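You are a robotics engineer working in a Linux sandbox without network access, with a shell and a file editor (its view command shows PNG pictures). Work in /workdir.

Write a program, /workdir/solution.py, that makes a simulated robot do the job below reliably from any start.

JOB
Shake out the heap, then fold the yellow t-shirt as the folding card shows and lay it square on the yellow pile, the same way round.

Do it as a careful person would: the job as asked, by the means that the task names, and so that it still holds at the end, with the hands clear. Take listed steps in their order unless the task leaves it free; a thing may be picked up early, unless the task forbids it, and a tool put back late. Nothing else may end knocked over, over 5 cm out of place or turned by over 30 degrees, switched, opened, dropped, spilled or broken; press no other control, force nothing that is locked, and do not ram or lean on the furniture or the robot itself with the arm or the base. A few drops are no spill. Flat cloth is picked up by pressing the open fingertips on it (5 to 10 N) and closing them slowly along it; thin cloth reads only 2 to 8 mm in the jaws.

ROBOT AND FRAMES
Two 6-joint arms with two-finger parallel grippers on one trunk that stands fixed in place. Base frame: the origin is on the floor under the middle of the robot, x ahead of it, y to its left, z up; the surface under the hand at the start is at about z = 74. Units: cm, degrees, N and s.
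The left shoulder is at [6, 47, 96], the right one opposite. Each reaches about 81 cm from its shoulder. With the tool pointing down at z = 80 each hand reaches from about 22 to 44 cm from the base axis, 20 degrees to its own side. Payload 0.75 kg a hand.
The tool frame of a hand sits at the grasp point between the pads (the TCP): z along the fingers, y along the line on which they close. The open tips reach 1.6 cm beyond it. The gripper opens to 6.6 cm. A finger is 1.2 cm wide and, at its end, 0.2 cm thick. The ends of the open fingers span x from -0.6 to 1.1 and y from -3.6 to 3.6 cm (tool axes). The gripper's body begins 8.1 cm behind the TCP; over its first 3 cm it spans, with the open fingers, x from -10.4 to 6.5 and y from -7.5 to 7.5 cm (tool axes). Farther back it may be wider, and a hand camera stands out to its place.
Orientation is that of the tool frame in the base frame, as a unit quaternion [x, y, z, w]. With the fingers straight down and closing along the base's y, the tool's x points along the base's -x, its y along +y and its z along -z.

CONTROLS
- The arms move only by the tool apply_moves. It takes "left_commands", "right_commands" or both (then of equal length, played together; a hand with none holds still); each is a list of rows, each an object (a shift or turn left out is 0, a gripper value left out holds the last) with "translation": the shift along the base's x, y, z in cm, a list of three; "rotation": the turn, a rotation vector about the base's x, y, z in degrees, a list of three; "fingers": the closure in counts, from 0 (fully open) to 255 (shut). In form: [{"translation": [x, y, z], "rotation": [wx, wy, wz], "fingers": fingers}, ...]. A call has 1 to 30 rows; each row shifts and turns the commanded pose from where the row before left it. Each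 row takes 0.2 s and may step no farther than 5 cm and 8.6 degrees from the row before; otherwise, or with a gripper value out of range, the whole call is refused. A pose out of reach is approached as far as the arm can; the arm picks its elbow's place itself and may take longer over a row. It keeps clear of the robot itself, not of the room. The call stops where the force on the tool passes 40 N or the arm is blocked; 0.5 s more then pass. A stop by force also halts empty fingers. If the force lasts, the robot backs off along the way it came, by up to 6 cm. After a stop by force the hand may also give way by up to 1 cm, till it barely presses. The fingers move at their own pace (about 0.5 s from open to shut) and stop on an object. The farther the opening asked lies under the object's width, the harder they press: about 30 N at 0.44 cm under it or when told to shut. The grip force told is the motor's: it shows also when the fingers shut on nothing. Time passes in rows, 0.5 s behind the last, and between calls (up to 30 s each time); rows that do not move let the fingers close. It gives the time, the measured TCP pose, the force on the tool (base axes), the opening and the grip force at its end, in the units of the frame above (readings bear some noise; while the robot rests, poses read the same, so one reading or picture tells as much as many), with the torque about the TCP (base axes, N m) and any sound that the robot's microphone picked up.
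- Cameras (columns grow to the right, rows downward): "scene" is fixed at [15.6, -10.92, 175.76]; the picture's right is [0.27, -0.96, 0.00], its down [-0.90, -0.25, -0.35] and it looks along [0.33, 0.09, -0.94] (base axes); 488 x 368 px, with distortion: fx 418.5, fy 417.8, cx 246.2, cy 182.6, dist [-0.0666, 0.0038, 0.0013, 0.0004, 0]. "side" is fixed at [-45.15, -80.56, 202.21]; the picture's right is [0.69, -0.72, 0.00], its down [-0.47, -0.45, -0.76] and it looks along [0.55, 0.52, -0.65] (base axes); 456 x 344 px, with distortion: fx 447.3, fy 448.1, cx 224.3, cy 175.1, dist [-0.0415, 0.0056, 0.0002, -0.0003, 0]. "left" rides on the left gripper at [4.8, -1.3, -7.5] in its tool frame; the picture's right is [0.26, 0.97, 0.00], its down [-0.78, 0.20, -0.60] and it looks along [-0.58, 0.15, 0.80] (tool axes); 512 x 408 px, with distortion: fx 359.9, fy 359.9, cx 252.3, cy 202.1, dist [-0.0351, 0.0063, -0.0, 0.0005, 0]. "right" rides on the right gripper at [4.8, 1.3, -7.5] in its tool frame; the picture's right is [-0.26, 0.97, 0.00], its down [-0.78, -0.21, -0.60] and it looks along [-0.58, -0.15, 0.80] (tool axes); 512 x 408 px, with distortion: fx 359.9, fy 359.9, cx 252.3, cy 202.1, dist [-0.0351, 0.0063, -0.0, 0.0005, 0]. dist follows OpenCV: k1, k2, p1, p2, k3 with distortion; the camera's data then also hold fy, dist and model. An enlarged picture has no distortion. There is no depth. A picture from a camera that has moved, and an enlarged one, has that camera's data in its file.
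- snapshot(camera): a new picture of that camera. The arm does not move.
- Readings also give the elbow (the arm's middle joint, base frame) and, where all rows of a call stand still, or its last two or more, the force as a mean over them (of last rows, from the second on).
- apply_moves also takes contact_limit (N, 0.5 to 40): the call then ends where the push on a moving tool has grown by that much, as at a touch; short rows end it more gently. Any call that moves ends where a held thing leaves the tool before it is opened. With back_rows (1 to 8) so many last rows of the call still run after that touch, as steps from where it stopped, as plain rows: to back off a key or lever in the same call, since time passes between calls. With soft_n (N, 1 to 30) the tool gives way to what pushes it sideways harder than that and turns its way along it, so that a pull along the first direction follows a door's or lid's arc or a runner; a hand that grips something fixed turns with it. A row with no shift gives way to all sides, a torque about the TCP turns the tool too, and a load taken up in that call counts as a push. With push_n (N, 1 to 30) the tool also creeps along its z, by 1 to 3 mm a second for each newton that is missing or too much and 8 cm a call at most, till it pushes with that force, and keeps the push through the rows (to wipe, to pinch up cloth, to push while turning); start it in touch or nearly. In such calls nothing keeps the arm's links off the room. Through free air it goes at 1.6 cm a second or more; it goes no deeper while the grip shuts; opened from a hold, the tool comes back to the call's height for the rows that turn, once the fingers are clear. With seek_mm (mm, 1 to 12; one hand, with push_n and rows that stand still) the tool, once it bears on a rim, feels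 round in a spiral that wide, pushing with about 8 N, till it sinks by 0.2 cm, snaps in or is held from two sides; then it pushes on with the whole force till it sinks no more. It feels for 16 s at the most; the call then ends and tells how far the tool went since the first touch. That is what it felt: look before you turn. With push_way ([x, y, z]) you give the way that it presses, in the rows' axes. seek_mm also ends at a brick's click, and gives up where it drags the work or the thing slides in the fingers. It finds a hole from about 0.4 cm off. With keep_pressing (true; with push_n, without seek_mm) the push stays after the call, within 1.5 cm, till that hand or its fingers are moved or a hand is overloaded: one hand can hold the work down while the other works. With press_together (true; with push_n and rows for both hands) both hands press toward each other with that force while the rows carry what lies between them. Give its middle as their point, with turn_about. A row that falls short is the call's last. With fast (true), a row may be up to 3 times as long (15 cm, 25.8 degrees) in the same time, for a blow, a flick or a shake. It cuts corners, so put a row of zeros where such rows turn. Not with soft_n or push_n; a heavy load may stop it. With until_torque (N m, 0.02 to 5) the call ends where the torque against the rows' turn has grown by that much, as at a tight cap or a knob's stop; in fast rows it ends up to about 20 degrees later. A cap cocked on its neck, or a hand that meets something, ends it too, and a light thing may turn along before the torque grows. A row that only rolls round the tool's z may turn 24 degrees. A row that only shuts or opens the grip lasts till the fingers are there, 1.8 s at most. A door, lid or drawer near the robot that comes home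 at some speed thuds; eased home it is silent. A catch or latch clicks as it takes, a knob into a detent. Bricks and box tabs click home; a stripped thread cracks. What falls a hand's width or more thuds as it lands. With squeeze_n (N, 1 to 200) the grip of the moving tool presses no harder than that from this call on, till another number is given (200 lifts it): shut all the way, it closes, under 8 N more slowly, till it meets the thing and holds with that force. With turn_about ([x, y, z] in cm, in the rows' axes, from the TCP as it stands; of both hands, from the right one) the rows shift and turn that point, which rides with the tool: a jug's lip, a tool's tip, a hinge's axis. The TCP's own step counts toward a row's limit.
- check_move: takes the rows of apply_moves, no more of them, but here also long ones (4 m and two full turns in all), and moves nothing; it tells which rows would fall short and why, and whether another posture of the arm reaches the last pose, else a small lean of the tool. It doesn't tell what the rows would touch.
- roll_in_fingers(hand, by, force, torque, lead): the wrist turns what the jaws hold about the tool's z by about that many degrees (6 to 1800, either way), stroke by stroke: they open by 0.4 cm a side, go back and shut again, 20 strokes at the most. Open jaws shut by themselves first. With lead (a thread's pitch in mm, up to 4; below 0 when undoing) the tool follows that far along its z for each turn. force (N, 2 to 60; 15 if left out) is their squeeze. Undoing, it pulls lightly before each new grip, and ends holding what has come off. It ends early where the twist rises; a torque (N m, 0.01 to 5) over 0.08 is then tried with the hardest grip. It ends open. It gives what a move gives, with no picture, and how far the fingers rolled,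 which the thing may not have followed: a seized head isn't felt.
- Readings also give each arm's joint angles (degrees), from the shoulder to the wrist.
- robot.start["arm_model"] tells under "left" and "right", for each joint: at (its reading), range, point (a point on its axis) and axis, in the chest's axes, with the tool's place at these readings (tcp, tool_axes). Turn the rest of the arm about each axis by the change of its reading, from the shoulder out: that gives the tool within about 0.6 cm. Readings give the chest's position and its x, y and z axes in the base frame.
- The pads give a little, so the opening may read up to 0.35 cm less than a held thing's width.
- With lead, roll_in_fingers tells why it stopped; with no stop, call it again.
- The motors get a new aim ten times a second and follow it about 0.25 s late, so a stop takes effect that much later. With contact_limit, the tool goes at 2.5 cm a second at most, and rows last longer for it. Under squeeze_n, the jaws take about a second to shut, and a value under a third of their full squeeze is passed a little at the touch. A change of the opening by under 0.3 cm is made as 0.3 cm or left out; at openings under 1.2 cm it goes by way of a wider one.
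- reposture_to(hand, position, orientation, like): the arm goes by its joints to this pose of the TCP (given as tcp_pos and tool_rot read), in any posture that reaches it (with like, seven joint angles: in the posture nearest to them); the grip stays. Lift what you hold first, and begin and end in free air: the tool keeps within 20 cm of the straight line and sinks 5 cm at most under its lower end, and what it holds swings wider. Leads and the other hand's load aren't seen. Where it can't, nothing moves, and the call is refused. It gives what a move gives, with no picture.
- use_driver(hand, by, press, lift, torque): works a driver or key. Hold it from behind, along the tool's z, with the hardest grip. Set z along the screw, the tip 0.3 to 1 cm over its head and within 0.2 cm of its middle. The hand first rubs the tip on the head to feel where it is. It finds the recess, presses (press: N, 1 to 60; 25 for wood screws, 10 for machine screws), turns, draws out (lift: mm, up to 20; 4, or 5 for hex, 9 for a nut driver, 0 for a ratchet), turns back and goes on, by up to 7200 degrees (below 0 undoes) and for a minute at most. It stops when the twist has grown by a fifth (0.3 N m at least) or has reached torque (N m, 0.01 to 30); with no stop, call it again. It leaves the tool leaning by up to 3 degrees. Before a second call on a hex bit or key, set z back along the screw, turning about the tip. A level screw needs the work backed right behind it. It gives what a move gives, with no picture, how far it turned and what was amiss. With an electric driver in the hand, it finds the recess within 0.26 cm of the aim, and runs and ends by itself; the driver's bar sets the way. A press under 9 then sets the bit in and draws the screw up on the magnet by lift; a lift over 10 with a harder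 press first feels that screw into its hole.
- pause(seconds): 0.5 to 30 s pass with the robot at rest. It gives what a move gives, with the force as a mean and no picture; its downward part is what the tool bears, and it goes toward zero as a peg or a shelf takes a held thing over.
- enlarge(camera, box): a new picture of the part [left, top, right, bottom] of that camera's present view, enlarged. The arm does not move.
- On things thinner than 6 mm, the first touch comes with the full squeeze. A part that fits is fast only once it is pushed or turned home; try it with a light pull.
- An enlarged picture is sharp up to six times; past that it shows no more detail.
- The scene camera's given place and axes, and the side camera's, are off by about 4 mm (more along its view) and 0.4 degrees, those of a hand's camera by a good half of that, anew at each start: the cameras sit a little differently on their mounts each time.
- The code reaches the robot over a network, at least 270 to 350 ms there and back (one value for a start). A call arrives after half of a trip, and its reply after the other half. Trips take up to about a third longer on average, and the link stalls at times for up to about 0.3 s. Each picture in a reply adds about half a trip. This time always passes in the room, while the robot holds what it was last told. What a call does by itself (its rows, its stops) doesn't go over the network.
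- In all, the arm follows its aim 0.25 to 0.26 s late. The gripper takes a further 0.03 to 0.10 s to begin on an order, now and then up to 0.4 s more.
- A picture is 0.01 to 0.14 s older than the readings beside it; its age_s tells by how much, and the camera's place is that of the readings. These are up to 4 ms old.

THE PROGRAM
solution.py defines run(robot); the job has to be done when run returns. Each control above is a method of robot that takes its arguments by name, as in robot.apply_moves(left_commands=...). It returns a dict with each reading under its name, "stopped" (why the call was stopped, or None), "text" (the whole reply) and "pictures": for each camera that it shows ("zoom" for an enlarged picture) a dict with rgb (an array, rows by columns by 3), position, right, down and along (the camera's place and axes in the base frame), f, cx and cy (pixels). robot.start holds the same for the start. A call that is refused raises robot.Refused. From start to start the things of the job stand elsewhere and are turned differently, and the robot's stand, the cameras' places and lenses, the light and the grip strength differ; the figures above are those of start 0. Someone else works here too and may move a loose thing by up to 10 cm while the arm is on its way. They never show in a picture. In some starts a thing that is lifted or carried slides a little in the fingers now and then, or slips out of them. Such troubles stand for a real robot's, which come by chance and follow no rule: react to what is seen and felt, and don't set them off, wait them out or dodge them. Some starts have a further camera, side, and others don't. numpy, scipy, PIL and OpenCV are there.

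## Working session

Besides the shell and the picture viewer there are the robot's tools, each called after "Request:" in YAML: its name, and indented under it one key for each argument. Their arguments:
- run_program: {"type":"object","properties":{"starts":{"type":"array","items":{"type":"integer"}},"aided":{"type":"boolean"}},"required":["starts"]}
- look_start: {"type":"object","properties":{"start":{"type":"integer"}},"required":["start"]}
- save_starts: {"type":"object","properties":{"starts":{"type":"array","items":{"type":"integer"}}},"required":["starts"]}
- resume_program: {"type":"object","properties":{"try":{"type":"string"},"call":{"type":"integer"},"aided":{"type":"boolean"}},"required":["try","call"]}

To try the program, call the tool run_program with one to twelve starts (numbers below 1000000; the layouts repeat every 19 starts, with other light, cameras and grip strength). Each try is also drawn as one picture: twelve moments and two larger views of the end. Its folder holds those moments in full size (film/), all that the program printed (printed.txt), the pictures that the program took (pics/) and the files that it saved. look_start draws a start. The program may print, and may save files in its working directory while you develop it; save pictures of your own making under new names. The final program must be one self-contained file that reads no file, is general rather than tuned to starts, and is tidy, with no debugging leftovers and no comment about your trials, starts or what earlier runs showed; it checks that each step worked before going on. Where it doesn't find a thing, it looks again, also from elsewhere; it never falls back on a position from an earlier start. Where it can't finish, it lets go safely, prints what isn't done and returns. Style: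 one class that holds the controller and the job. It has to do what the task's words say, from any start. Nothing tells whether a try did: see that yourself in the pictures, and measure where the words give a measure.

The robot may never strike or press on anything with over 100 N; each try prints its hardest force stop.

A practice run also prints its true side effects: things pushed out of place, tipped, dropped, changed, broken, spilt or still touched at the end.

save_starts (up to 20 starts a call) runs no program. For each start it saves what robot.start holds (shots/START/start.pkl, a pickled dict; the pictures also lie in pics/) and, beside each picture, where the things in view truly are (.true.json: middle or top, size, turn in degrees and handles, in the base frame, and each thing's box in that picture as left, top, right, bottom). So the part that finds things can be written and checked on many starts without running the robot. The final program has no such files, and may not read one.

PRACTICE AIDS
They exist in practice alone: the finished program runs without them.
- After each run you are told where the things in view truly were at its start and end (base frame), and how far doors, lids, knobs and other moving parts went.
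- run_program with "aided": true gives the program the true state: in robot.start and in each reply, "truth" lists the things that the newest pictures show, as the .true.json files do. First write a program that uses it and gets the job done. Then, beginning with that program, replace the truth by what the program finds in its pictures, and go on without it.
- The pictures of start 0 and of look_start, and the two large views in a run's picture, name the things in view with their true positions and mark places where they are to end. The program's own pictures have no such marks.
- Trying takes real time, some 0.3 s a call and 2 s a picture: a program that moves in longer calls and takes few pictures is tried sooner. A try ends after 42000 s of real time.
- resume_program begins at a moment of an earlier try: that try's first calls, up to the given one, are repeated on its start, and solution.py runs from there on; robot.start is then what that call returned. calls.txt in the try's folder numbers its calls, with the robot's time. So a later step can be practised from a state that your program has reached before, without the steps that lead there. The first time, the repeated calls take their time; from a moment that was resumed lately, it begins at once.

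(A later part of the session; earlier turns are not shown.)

```bash
cd /workdir && cat dev/wrap.py dev/v4.py dev/build.sh dev/_e.py
```

```text
# ================================================================ development only
import re, copy, os, time, pickle, traceback, functools
class TimeUp(Exception): pass
LOG = open('log.txt', 'w', buffering=1)
def say(*a): print(*a, file=LOG)
CLEAR = 'mock' in os.getcwd()
_expect = expect
def expect(condition, complaint):
    if not condition: say('!! EXPECT', complaint)
    if not (SOFT and any(w in complaint for w in SOFT)): _expect(condition, complaint)
def print(*a, file=None):
    import builtins
    builtins.print(*(a if file else ('!!', *a)), file=LOG)
    if not file: builtins.print(*a)
def r1(v): return np.round(np.asarray(v, float), 1).tolist()

class Dev(ShirtFolder):
    def __init__(self, robot):
        self.t0, self.n, self.nv, self.phase, self.T, self.looks = time.time(), 0, 0, 'start', None, []
        self.states, self.memo = {}, {}
        self.cams = {c: dict({k: v for k, v in p.items() if k != 'rgb'}, shape=p['rgb'].shape) for c, p in robot.start['pictures'].items() if c in ('scene', 'side')}
        robot.start['pictures'].setdefault('scene', dict(position=[15, -11, 176]))
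        super().__init__(robot)
    def call(self, control, **kw):
        if time.time() - self.t0 > WALL: raise TimeUp()
        r = super().call(control, **kw); self.n += 1
        if control not in ('snapshot', 'enlarge') and self.phase != 'calibrate':
            n = len(kw.get('left_commands') or kw.get('right_commands') or [])
            say(f"[{self.n}] {self.phase} {n}r{' push' if 'push_n' in kw else ''} wall {time.time()-self.t0:.0f} t {r['time_s']}", r['stopped'] or '', ' | '.join(l for l in r['text'].splitlines() if l.strip() and not re.match(r'(time_s|left_|right_|chest)', l))[:300] if not r['stopped'] else '')
            if CLEAR and len(self.held) == 2: say('      clear', round(clearance(*(bulk(h, self.reading(h)) for h in HANDS)), 1))
            for h in HANDS:
                if h + '_commands' in kw:
                    say('    ', h[0], r1(self.where(h)), 'err', r1((self.reading(h) - self.sent[h])[:3]), 'F', r[h + '_contact_force'], 'w', r[h + '_gripper_width'], 'q', np.round(r[h + '_joint angles']).astype(int).tolist())
        for t in r.get('truth') or []:
            if t['name'] == 'yellow t-shirt': self.T = t
        if r.get('truth'): self.truth = r['truth']
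        self.keep()
        return r
    KEEP = ('errors', 'aim', 'sent', 'held', 'edge', 'right_limit', 'frame', 'pile', 'pile_was', 'pile_top', 'print_spot', 'side_shift', 'cams', 'T', 'memo')
    def keep(self):
        self.states[self.n] = copy.deepcopy({k: getattr(self, k, None) for k in self.KEEP})
        if self.free is not None: self.states['free'] = np.packbits(self.free)
        pickle.dump(self.states, open('states.pkl', 'wb'))
    def load(self, folder, n):
        all_ = pickle.load(open(f'/workdir/runs/{folder}/states.pkl', 'rb'))
        self.__dict__.update(all_[n]); self.n = n; self.free = np.unpackbits(all_['free']).reshape(GRID_SHAPE) > 0
        self.obstacles = GRID[grow(shrink(~self.free, 1.0), 1.0) & (GRID[..., 0] > self.edge + 4)]
        if CLEAR:
            for h in HANDS:
                R = orientation(self.sent[h]); self.robot.r[h + '_tcp_pos'] = (self.sent[h][:3] - FINGERTIP * R.apply(UP)).tolist(); self.robot.r[h + '_tool_rot'] = R.as_quat().tolist()
            self.state = self.robot.r
        self.scene = dict(self.cams['scene'], rgb=np.zeros(self.cams['scene']['shape'], np.uint8))
    def hand_pic(self, tag, hand):
        cv2.imwrite(f'z_{tag}_{hand}.png', self.snapshot(hand)['rgb'][:, :, ::-1])
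    def look(self, *others):
        super().look(*others)
        self.nv += 1; self.lookname = f'v{self.nv:02d}_{self.phase}'
        if self.T: say('  look', self.lookname, self.n, 'T', self.T['own_corners'], 'neck', self.T['neck'], 'open', self.T['lies_open'], 'top', self.T['top_z'], 'pile', None if self.pile is None else r1(self.pile))
        else: say('  look', self.lookname, self.n, 'pile', None if self.pile is None else r1(self.pile))
        self.looks.append(dict(name=self.lookname, call=self.n, T=self.T, truth=getattr(self, 'truth', None), rim=self.rim.astype(np.float32), frame=None if self.frame is None else self.frame.copy(), pile=self.pile, held={h: self.where(h) for h in self.held}, grips=[],
                               pic={k: v for k, v in self.scene.items() if k != 'rgb'}))
        cv2.imwrite(self.lookname + '.png', self.scene['rgb'][:, :, ::-1])
        if self.side_shift is not None: cv2.imwrite('m' + self.lookname + '.jpg', self.view.rgb[:, :, ::-1])
        self.dump(); self.keep()
    def dump(self): pickle.dump(self.looks, open('looks.pkl', 'wb'))
    flips, MINFLIPS = 0, 0
    def choose_frame(self):
        r = super().choose_frame(); say('  plan', r1(self.frame), r1(r)); return r
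    def spread_out(self): self.flips = 0; super().spread_out()
    def fit_frame(self, beyond):
        ok = super().fit_frame(beyond)
        if beyond > 0: return ok
        self.flips += 1; self.looks[-1]['frame'] = self.misfit[1].copy(); self.dump()
        say('  ready', ok, 'flip', self.flips, 'area', int(self.shirt.sum() / 25), 'purple', r1((self.view.purple & shrink(self.shirt, 2)).sum() / 25), 'misfit', r1(self.misfit[0]), r1(self.misfit[1]), 'truth', r1(local(self.T['own_corners'], self.misfit[1])) if self.T else '')
        return ok
    def check_stack(self):
        pile_closeup('stack')(self)
        own = local(GRID[largest(top_view(self.scene, self.pile_top).purple & (norm(GRID - self.pile[:2]) < 15))], self.pile)
        say('  print', r1(len(own) / 25), r1(own.mean(0)) if len(own) else None)
        super().check_stack()
    def find_free_table(self): super().find_free_table(); say('  side shift', self.side_shift, 'right', self.right_limit)
    def side_line(self, side):
        e = super().side_line(side); say('  line', side, r1(e[0]), r1(e[1]), {h: r1(local(self.where(h), self.frame)) for h in self.held}); return e
    def ends(self):
        e = super().ends(); say('  ends', r1(e), 'sides', r1([self.side_at(s, e[0] + 3, e[1] - 4) for s in (-1, 1)])); return e
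    def note(self, tag):
        p = np.mean([self.where(h)[:3] for h in self.held], 0)
        if tag == 'down': say('  down gap', r1(self.gap()), {h: r1(local(self.where(h), self.frame)) for h in HANDS}, 'frame', r1(self.frame), 'misfit', r1(self.misfit[0]))
        elif tag == 'hung': self.closeup(f'hung{self.n}', p[:2], 32, p[2] - 20, ('side',)); self.look(); say('  hung', {h: r1(self.where(h)[:3]) for h in HANDS}, self.T and self.T['own_corners'])
        else:
            say('  at', tag, {h: r1(np.r_[local(self.where(h), self.pile), self.where(h)[2]]) for h in HANDS}, [self.width(h) for h in HANDS])
            self.closeup(f'{tag}{self.n}', p[:2] if tag == 'hang' else self.pile, 22, p[2] - 10 if tag == 'hang' else PILE_TOP, ('scene', 'side'))
    def draw_strip(self, hem, collar):
        h = super().draw_strip(hem, collar); say('  drawn', r1(hem), r1(collar), 'height', r1(h), 'frame', r1(self.frame)); return h
    def pinch(self, grips, *a):
        say('  pinch', {h: r1(g.pose) for h, g in grips.items()}, [r1(g.opening) for g in grips.values()]); self.looks[-1]['grips'] += [(g.pose + g.opening / 2 * g.sweep, g.opening) for g in grips.values()]; self.dump()
        super().pinch(grips, *a)
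        say('  widths', [self.width(h) for h in grips], {h: r1(self.where(h)[:2] - g.pose[:2]) for h, g in grips.items()}, 'gap', r1(self.gap()))
    def calibrate(self):
        super().calibrate(); say('  errors', r1(np.degrees(self.errors[:10])), r1(self.errors[10:13]), r1(np.degrees(self.errors[13:])), 'edge', self.edge, 'right', self.right_limit)
    def pusher(self, *a):
        p = super().pusher(*a)
        if p: say('  push', r1(a), p[0], r1(p[1][0]))
        return p
    def closeup(self, tag, centre, half=20, z=TABLE, cams=('scene',)):
        for cam in cams:
            if cam not in self.cams: continue
            ref = self.cams[cam]
            uv = project(ref, [at(np.asarray(centre)[:2] + (i * half, j * half), z) for i, j in ((1, 0), (-1, 0), (0, 1), (0, -1))]); H, W = ref['shape'][:2]
            lo = np.clip(uv.min(0), 0, [W - 8, H - 8]); hi = np.clip(uv.max(0), lo + 8, [W, H])
            p = self.call('enlarge', camera=cam, box=[int(lo[0]), int(lo[1]), int(hi[0]), int(hi[1])])['pictures']['zoom']
            cv2.imwrite(f'z_{tag}_{cam}.png', p['rgb'][:, :, ::-1]); pickle.dump({k: v for k, v in p.items() if k != 'rgb'}, open(f'z_{tag}_{cam}.pkl', 'wb'))

def phase(name):
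    inner = getattr(Dev, name)
    @functools.wraps(inner)
    def wrapped(self, *a, **k):
        outer, self.phase = self.phase, name
        say('==', name, 'call', self.n, 'wall', round(time.time() - self.t0), 't', self.state['time_s'])
        try:
            result = inner(self, *a, **k)
            if name in AFTER: AFTER[name](self)
            return result
        finally: self.phase = outer
    setattr(Dev, name, wrapped)
def shirt_closeup(tag, half): return lambda s: s.closeup(f'{tag}{s.n}', GRID[s.shirt].mean(0), half, cams=('scene',))
def pile_closeup(tag): return lambda s: (s.closeup(f'{tag}{s.n}', s.pile, 20, PILE_TOP, ('scene', 'side')), s.look(), say('  TRUTH', [{k: t[k] for k in t if k != 'box'} for t in getattr(s, 'truth', None) or [] if 'yellow' in t['name']]))
AFTER = {'lay_face_down': shirt_closeup('near', 28), 'fold_far_side': shirt_closeup('far', 28), 'fold_hem': shirt_closeup('hem', 20)}
_find_sleeve = find_sleeve
def find_sleeve(shirt, *a):
    t = time.process_time(); s = _find_sleeve(shirt, *a); say('  sleeve', s and (r1(s.tip), s.side, s.collar), round(time.process_time() - t, 2)); return s
for _n in ('survey', 'calibrate', 'shake_out', 'take_side', 'take_loose_corner', 'hang_and_trail', 'hang_and_drape', 'spread_out', 'turn_over', 'lay_face_down', 'fold_far_side', 'make_room', 'fold_hem', 'fetch_pile', 'stack', 'return_pile', 'clear_pile', 'lay_aside'):
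    phase(_n)

def run(robot):
    start = int(os.getcwd().split('start')[-1]) if 'start' in os.getcwd() else 0
    d = Dev(robot); var = variant(start); d.__dict__.update(var); say('variant', var)
    try: main(d)
    except TimeUp: say('!! TIME UP')
    except RuntimeError as e: say('!! FAILED', e)
    except Exception: say('!! ' + traceback.format_exc())
    say('== end', 'call', d.n, 'wall', round(time.time() - d.t0), 't', d.state['time_s'])

WALL = 7200
SOFT = ()
def variant(start): return {}
def main(d):
    if not d.succeeds(d.survey): return
    for attempt in range(MOST_ATTEMPTS):
        say('## attempt', attempt)
        if d.succeeds(d.attempt):
            d.phase = 'smooth'
            def brush(*some):
                for s in some: d.succeeds(partial(d.stroke, *s))
                d.park('left'); pile_closeup('brush')(d)
            brush(((0, -1), (0, 13.5), 3.3))
            brush(((2, -1), (9.5, 12.5), 3.2), ((-2, -1), (-9.5, 12.5), 3.2))
            d.succeeds(d.check_stack)
            d.succeeds(d.return_pile); say('## DONE', 'wall', round(time.time() - d.t0), 'pile off', r1(pile_distance(d.pile_was[0], d.pile)) if d.pile_was else 0)
            pile_closeup('end')(d); d.print_spot = None
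            if d.pile[0] + 19 < d.far_limit(d.pile[1] - 14, d.pile[1] + 14):
                for z in (2.4, 1.7): brush(((2, -1), (9.5, 12.5), z), ((-2, -1), (-9.5, 12.5), z), ((0, -1), (0, 13.5), z))
            return
#!/bin/bash
cd /workdir && cat src/a_base.py src/b_job.py dev/wrap.py dev/$1.py > solution.py && python -m py_compile solution.py && echo built $1
import re
def sub(path, old, new):
    s = open(path).read(); assert s.count(old) == 1, (s.count(old), old); open(path, 'w').write(s.replace(old, new))
def between(path, start, end, new):
    s = open(path).read(); assert s.count(start) == 1, (s.count(start), start); i = s.index(start); j = s.index(end, i + 1)
    open(path, 'w').write(s[:i] + new + s[j:])
A, B, W = '/workdir/src/a_base.py', '/workdir/src/b_job.py', '/workdir/dev/wrap.py'
```

```bash
cd /workdir && cat tmp/l7.py; echo ------; cat tmp/ld.py; echo -----; cat dev/off.py; echo ----; cat dev/mock2.py
```

```text
import sys; sys.path.insert(0,'/workdir/dev')
from off import *
out=[]
for run in sys.argv[1].split(','):
  for k in starts(run):
    for L in looks(run,k):
        if 'spread_out' not in L['name'] or not L['T']: continue
        try: self=restore(run,k,L)
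        except Exception as e: continue
        if not self.shirt_shows() or self.far_side(): continue
        T=np.array(L['T']['own_corners']); p=L['held'].get('left',np.r_[place((-12.5,-33),self.frame),0])
        d=norm(T[:,:2]-p[:2]); cls='H' if d.argmin()<2 else 'S'
        x,y=GRID[self.shirt].T; w=[round(float(np.ptp(y[abs(x-x.max()+b)<.3]))) for b in (3,6,9,12,15,18,22)]
        out.append(f"{cls} {run[1:]} {k} {L['name'][:3]} area {self.shirt.sum()//25} far {x.max():.0f} {w}")
print('\n'.join(sorted(out)))
------
import sys; sys.path.insert(0,'/workdir/dev')
from rev import *
px=9; U,V=np.meshgrid(np.arange(17,-17,-1/px),np.arange(15,-17,-1/px))
def warp(p,pile,z):
    P=place(np.dstack([U,V]),pile); uv=project(p,np.dstack([P,np.full(U.shape,z)])).astype(np.float32)
    return cv2.remap(p['rgb'],uv[...,0],uv[...,1],cv2.INTER_CUBIC)[:,:,::-1].copy()
c=lambda q:np.round((np.array([17,15])-np.asarray(q,float))*px).astype(np.int32)
ims=[];lab=[]
for run in sys.argv[1].split(','):
  for k in starts(run):
    LL=looks(run,k)
    for f in sorted(glob.glob(f'/workdir/runs/{run}_start{k}/z_laid*_scene.png')):
        n=int(re.search(r'laid(\d+)',f).group(1)); prev=[L for L in LL if L['call']<n and not L['name'].endswith('_stack')][-1]; L=[L for L in LL if L['call']>n]
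        if not L: continue
        L=L[0]; P=prev['pile']; p=zpic(f); z=PILE_TOP+2.5
        own=local(GRID[largest(top_view(p,z).purple&(norm(GRID-P[:2])<15))],P)
        cc=local(np.array(L['T']['corners']),P); cc=cc[np.argsort(cc[:,1])]
        tp=[t for t in prev['truth'] if 'yellow' in t['name'] and t['name']!='yellow t-shirt']
        print(run,k,'area',len(own)//25,'print',np.round(own.mean(0),1) if len(own) else None,'fold',np.round(cc[:2].mean(0),1),'collar',np.round(cc[2:].mean(0),1))
        o=warp(p,P,z); cv2.polylines(o,[c(np.array([(1,1),(1,-1),(-1,-1),(-1,1)])*(10.4,12.2))],True,(0,255,0),1); ims.append(o); lab.append(f'{run} {k}')
print(tp)
cv2.imwrite('/workdir/tmp/a.png',montage(ims,6,lab,1))
-----
"""Offline: rebuild the controller's state at a saved look. f=restore(run,k,name)"""
import sys; sys.path.insert(0,'/workdir/dev')
from rev import *
exec(open('/workdir/src/b_job.py').read())
def restore(run,k,name):
    L=[L for L in looks(run,k) if re.search(name,L['name'])][0] if isinstance(name,str) else name
    st=pickle.load(open(f'/workdir/shots/{k if k<38 else k%19}/start.pkl','rb'))
    class R: start=st
    f=ShirtFolder(R); all_=pickle.load(open(f'/workdir/runs/{run}_start{k}/states.pkl','rb'))
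    f.__dict__.update(all_[L['call']]); f.free=np.unpackbits(all_['free']).reshape(GRID_SHAPE)>0
    if f.edge: f.obstacles=GRID[grow(shrink(~f.free,1.0),1.0)&(GRID[...,0]>f.edge+4)]
    sc=pic(run,k,L); f.snapshot=lambda c: sc
    f.look(); f.L=L; f.all=all_
    return f
----
"""Dry run with drawn cloth: catches plain errors in the motion code."""
import sys,os,pickle,numpy as np,cv2
sys.path.insert(0,'/workdir/dev'); from mock import Mock; from geo import load_pic
k=int(sys.argv[1]); d=f'/workdir/tmp/mock/start{k}'; os.makedirs(d,exist_ok=True); os.chdir(d)
sys.path.insert(0,'/workdir'); import solution as S
class M(Mock):
    def __init__(s,k):
        super().__init__(k); import glob; p=[p for p in sorted(glob.glob('/workdir/runs/04[123]_start*')) if int(p.split('start')[-1])%19==k%19][-1]; s.base=dict(pickle.load(open(p+'/looks.pkl','rb'))[0]['pic'],rgb=cv2.imread(p+'/v01_survey.png')[:,:,::-1].copy()); s.r['text']=''; s.r['stopped']=None
    def snapshot(s,camera): return {'pictures':{camera:s.base if camera=='scene' else s.start['pictures'][camera]},'stopped':None,'text':''}
m=M(k)
def fill(poly):
    im=np.zeros(S.GRID_SHAPE,np.uint8); cv2.fillPoly(im,[S.to_cell(poly).round().astype(np.int32)],1); return im>0
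look0=S.ShirtFolder.look; st={'far':0,'hem':0}
def look(f,*o):
    keep=f.pile; look0(f,*o); ph=f.phase; poly=None
    if keep is not None: f.pile=keep
    if ph=='hang_and_trail':
        r=f.where('right')[:2]; poly=r+np.array([(5,0),(8,30),(0,48),(-8,30),(-5,0)])
    elif ph=='hang_and_drape':
        l=f.where('left')[:2]; poly=l+(S.OUTLINE-(19,-28))@S.axes(312)
    elif ph in('spread_out','shake_out'): poly=S.place(S.OUTLINE,f.frame)
    elif ph=='turn_over': poly=S.place(np.maximum(S.OUTLINE,(-10.1,-99)),f.frame); f.view.purple[:]=False
    elif ph=='fold_far_side': poly=S.place(np.clip(S.OUTLINE,(-10.1,-99),(10.1,99)),f.frame)
    elif ph=='fold_hem':
        if f.held and f.aim['left'][2]>84: poly=S.place(np.clip(S.OUTLINE,(-10.1,-20),(10.1,99))-(0,-13-S.place((0,10.5),f.frame)[1]),f.frame)
        else: poly=S.place(np.clip(S.OUTLINE,(-10.1,-12),(10.1,99)),f.frame)
    elif ph in("clear_pile","make_room",'fetch_pile','return_pile','stack','smooth'): f.shirt,f.rim=st['shirt']
    if poly is not None: f.shirt=fill(poly); f.rim=S.GRID[S.border(f.shirt)]; st['shirt']=f.shirt,f.rim
S.ShirtFolder.look=look
S.ShirtFolder.width=lambda f,h: max(f.state[h+'_gripper_width'],.6)
S.SOFT=('does not lie square','smooth and face'); S.MOST_ATTEMPTS=2; S.run(m)
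```

View /workdir/tmp/a.png

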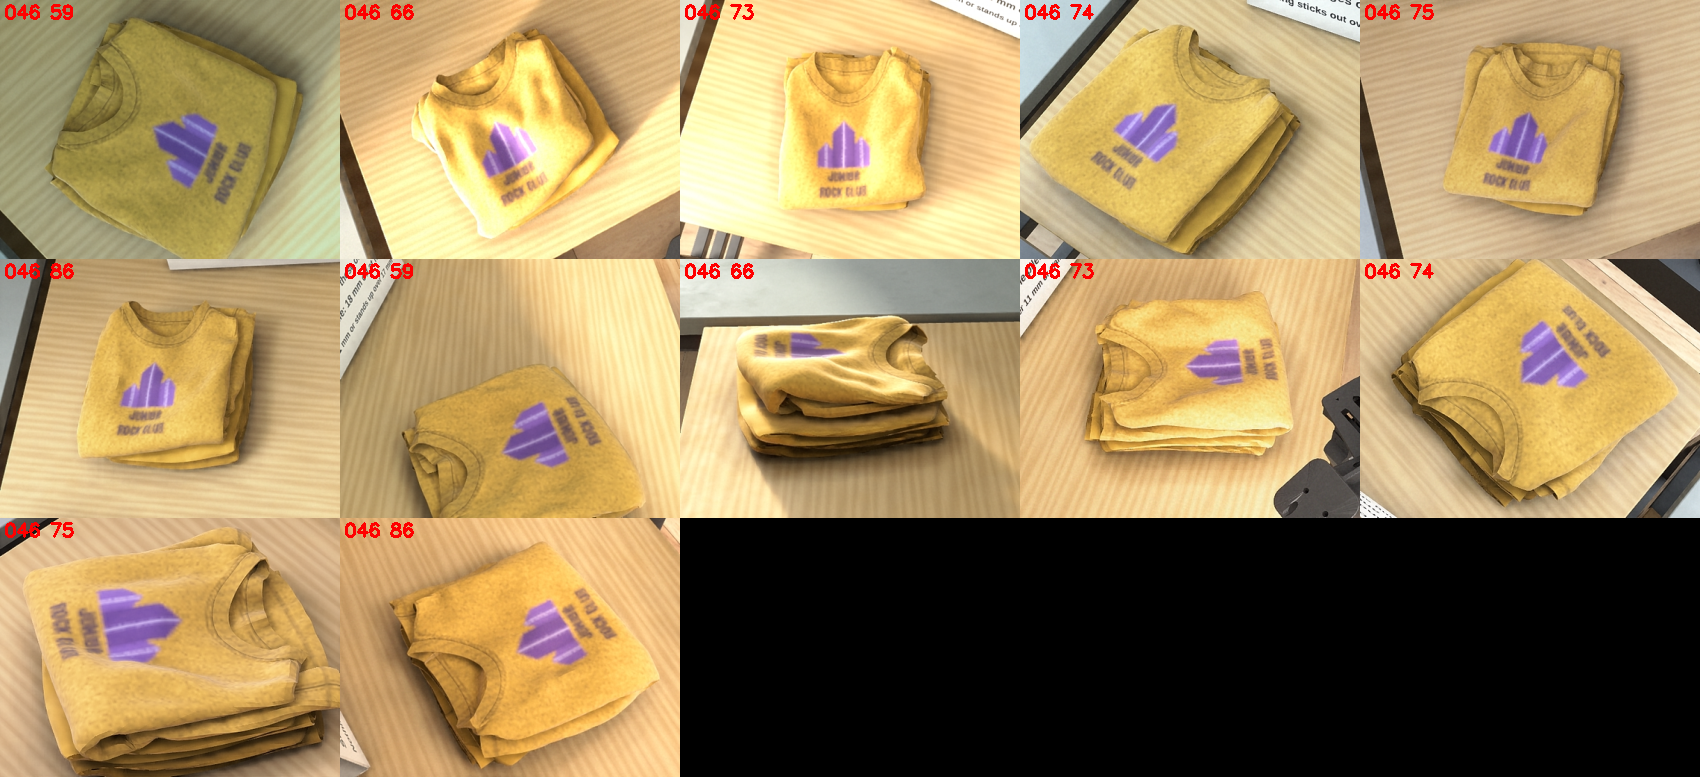

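```bash
cd /workdir && python tmp/l7.py 043,044,045,046 2>&1 | tail -50; python tmp/sl.py 045,046 2>&1 | tail -50
```

```text
H 43 83 v19 area 851 far 60 [7, 12, 17, 33, 39, 41, 41]
H 46 80 v16 area 1204 far 62 [24, 35, 41, 38, 36, 33, 31]
H 46 88 v07 area 844 far 59 [11, 15, 18, 21, 28, 30, 31]
H 46 88 v12 area 1086 far 61 [10, 16, 17, 31, 35, 35, 37]
H 46 88 v13 area 683 far 57 [14, 22, 26, 29, 26, 23, 20]
H 46 90 v23 area 1232 far 68 [22, 33, 38, 38, 34, 34, 34]
S 43 62 v29 area 479 far 63 [7, 9, 11, 13, 15, 14, 15]
S 43 66 v07 area 1067 far 64 [30, 30, 31, 32, 31, 31, 31]
S 43 66 v08 area 1090 far 68 [10, 20, 23, 25, 30, 33, 37]
S 43 66 v09 area 1007 far 62 [29, 33, 33, 33, 32, 31, 30]
S 43 66 v15 area 1144 far 69 [9, 14, 22, 22, 29, 38, 43]
S 43 66 v16 area 1006 far 61 [33, 33, 33, 33, 33, 33, 32]
S 43 66 v17 area 1190 far 70 [12, 18, 23, 24, 28, 33, 44]
S 43 83 v07 area 1029 far 61 [28, 35, 35, 34, 34, 33, 32]
S 43 83 v08 area 972 far 61 [13, 18, 34, 36, 36, 37, 37]
S 43 83 v09 area 857 far 58 [31, 34, 33, 31, 30, 28, 28]
S 46 80 v21 area 1269 far 64 [9, 15, 18, 29, 35, 39, 42]
S 46 80 v22 area 1080 far 59 [23, 28, 29, 29, 29, 30, 30]
S 46 84 v30 area 1033 far 60 [19, 31, 31, 30, 31, 31, 31]
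046 59 pile [37.0, 23.8, 6.5] | fold u [-8.9, 11.0] v [-9.3, -9.7] | col u [-9.8, 8.7] v [11.2, 11.1] | mid [0.1, -0.6] neck [-2.6, 7.1] 81.3 top 83.5
        hang [9.1, -11.7] [-9.3, -11.6] dz 1.6 laid [9.0, 5.0] [-9.0, 5.0] dz -0.3 ('[-11.2, 13.0]', '[-10.6, 10.0]') ('27.2', '[0.8, -2.6]')
046 66 pile [40.1, 21.4, 3.0] | fold u [-7.0, 12.5] v [-9.8, -10.6] | col u [-7.4, 11.4] v [9.8, 9.5] | mid [1.9, -1.7] neck [-0.7, 7.7] 81.3 top 83.2
        hang [8.1, -12.7] [-9.7, -12.2] dz 1.7 laid [8.2, 5.2] [-9.6, 4.9] dz -0.1 ('[-11.5, 12.3]', '[-8.3, 12.5]') ('24.3', '[2.8, -3.3]')
046 73 pile [45.0, 19.7, -1.5] | fold u [-11.6, 8.4] v [-9.6, -12.6] | col u [-9.0, 9.9] v [11.0, 9.9] | mid [-0.7, -1.5] neck [-0.1, 9.1] 79.7 top 82.7
        hang [7.8, -11.7] [-9.1, -12.2] dz 1.9 laid [7.6, 5.4] [-8.7, 5.2] dz -0.6 ('[-10.4, 13.4]', '[-7.7, 11.8]') ('27.0', '[-0.0, -4.2]')
046 74 pile [37.8, 24.1, 0.5] | fold u [-8.0, 13.1] v [-10.9, -10.6] | col u [-9.1, 10.7] v [10.3, 9.3] | mid [1.4, -0.9] neck [-0.1, 10.2] 78.4 top 82.3
        hang [8.6, -12.7] [-9.0, -13.0] dz 1.4 laid [8.7, 6.4] [-8.4, 5.8] dz -0.1 ('[-12.3, 12.9]', '[-9.8, 10.3]') ('27.2', '[1.6, -1.8]')
046 75 pile [42.7, 21.3, -2.0] | fold u [-10.4, 10.1] v [-10.0, -11.8] | col u [-9.5, 11.5] v [12.5, 9.1] | mid [0.4, -1.5] neck [0.1, 8.2] 79.6 top 82.4
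        hang [8.9, -12.4] [-10.1, -11.6] dz 2.0 laid [8.9, 4.8] [-10.1, 4.6] dz 0.0 ('[-11.1, 12.2]', '[-8.6, 12.3]') ('29.3', '[1.1, -3.3]')
046 79 pile [40.6, 21.8, 5.5] | fold u [-12.3, 4.4] v [-9.2, -12.3] | col u [-7.6, 8.3] v [13.4, 12.6] | mid [-1.6, -1.9] neck [-9.3, 1.4] 79.5 top 83.5
        hang [8.5, -13.5] [-8.3, -13.3] dz 1.5 laid [8.2, 5.5] [-7.8, 5.1] dz 0.0 ('[-11.2, 13.4]', '[-9.2, 10.5]') None
046 86 pile [41.5, 19.0, 4.5] | fold u [-8.4, 11.3] v [-10.2, -11.0] | col u [-12.2, 8.2] v [10.5, 11.0] | mid [-0.2, -0.9] neck [-1.2, 10.3] 78.9 top 83.2
        hang [8.8, -12.4] [-9.7, -12.1] dz 1.4 laid [8.6, 4.9] [-9.6, 5.0] dz -0.1 ('[-11.5, 11.8]', '[-8.9, 12.3]') ('26.2', '[1.7, -2.7]')
```

```bash
cd /workdir && python tmp/ld.py 044,045,046 2>&1 | cut -c1-200 | tail -30; python tmp/cp3.py 045,046 2>&1 | cut -c1-220 | tail -40
```

```text
046 59 area 21 print [ 1.2 -2.5] fold [ 1.1 -9.5] collar [-0.5 11.1]
046 66 area 24 print [ 2.3 -3.2] fold [  2.8 -10.2] collar [2.  9.7]
046 73 area 28 print [-0. -4.] fold [ -1.6 -11.1] collar [ 0.5 10.4]
046 74 area 25 print [ 1.5 -1.6] fold [  2.5 -10.7] collar [0.8 9.8]
046 75 area 29 print [ 1.  -3.2] fold [ -0.1 -10.9] collar [ 1.  10.8]
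046 79 area 0 print None fold [ -4.  -10.8] collar [ 0.3 13. ]
046 86 area 25 print [ 1.6 -2.9] fold [  1.4 -10.6] collar [-2.  10.8]
[]
046_start59 lean 20 tilt 6 z 75.1 w [0.34, 0.78] [0.5] width 20.6 pinchgap 13.6 | hang [0.39, 0.7] gap 18.4 lag 0.1 F 9.7
046_start66 lean 23 tilt 12 z 75.1 w [0.68, 0.83] width 20.8 pinchgap 12.6 | hang [0.6, 0.7] gap 17.8 lag -0.2 F 9.6
046_start73 lean 24 tilt 12 z 75.1 w [0.65, 0.7] width 19.5 pinchgap 12.1 | hang [0.62, 0.6] gap 16.9 lag 0.2 F 7.7
046_start74 lean 24 tilt 5 z 74.9 w [0.83, 0.83] width 20.1 pinchgap 11.9 | hang [0.77, 0.74] gap 17.6 lag -0.8 F 12.7
046_start75 lean 21 tilt 12 z 74.3 w [0.84, 0.48] width 20.9 pinchgap 14.2 | hang [0.7, 0.44] gap 19.0 lag 0.1 F 11.4
046_start79 lean 23 tilt 12 z 74.9 w [0.62, 0.72] width 19.7 pinchgap 12.4 | hang [0.26, 0.64] gap 16.8 lag 0.5 F 13.3
046_start84 lean 18 tilt 12 z 75.4 w [0.84, 0.86] width 20.0 pinchgap 13.1
046_start86 lean 22 tilt 11 z 75.4 w [0.65, 0.83] width 21.2 pinchgap 13.9 | hang [0.5, 0.68] gap 18.5 lag 0.3 F 8.2
046_start90 lean 22 tilt 13 z 74.8 w [0.34, 0.71] [0.27] [0.2] width 19.7 pinchgap 12.3
```

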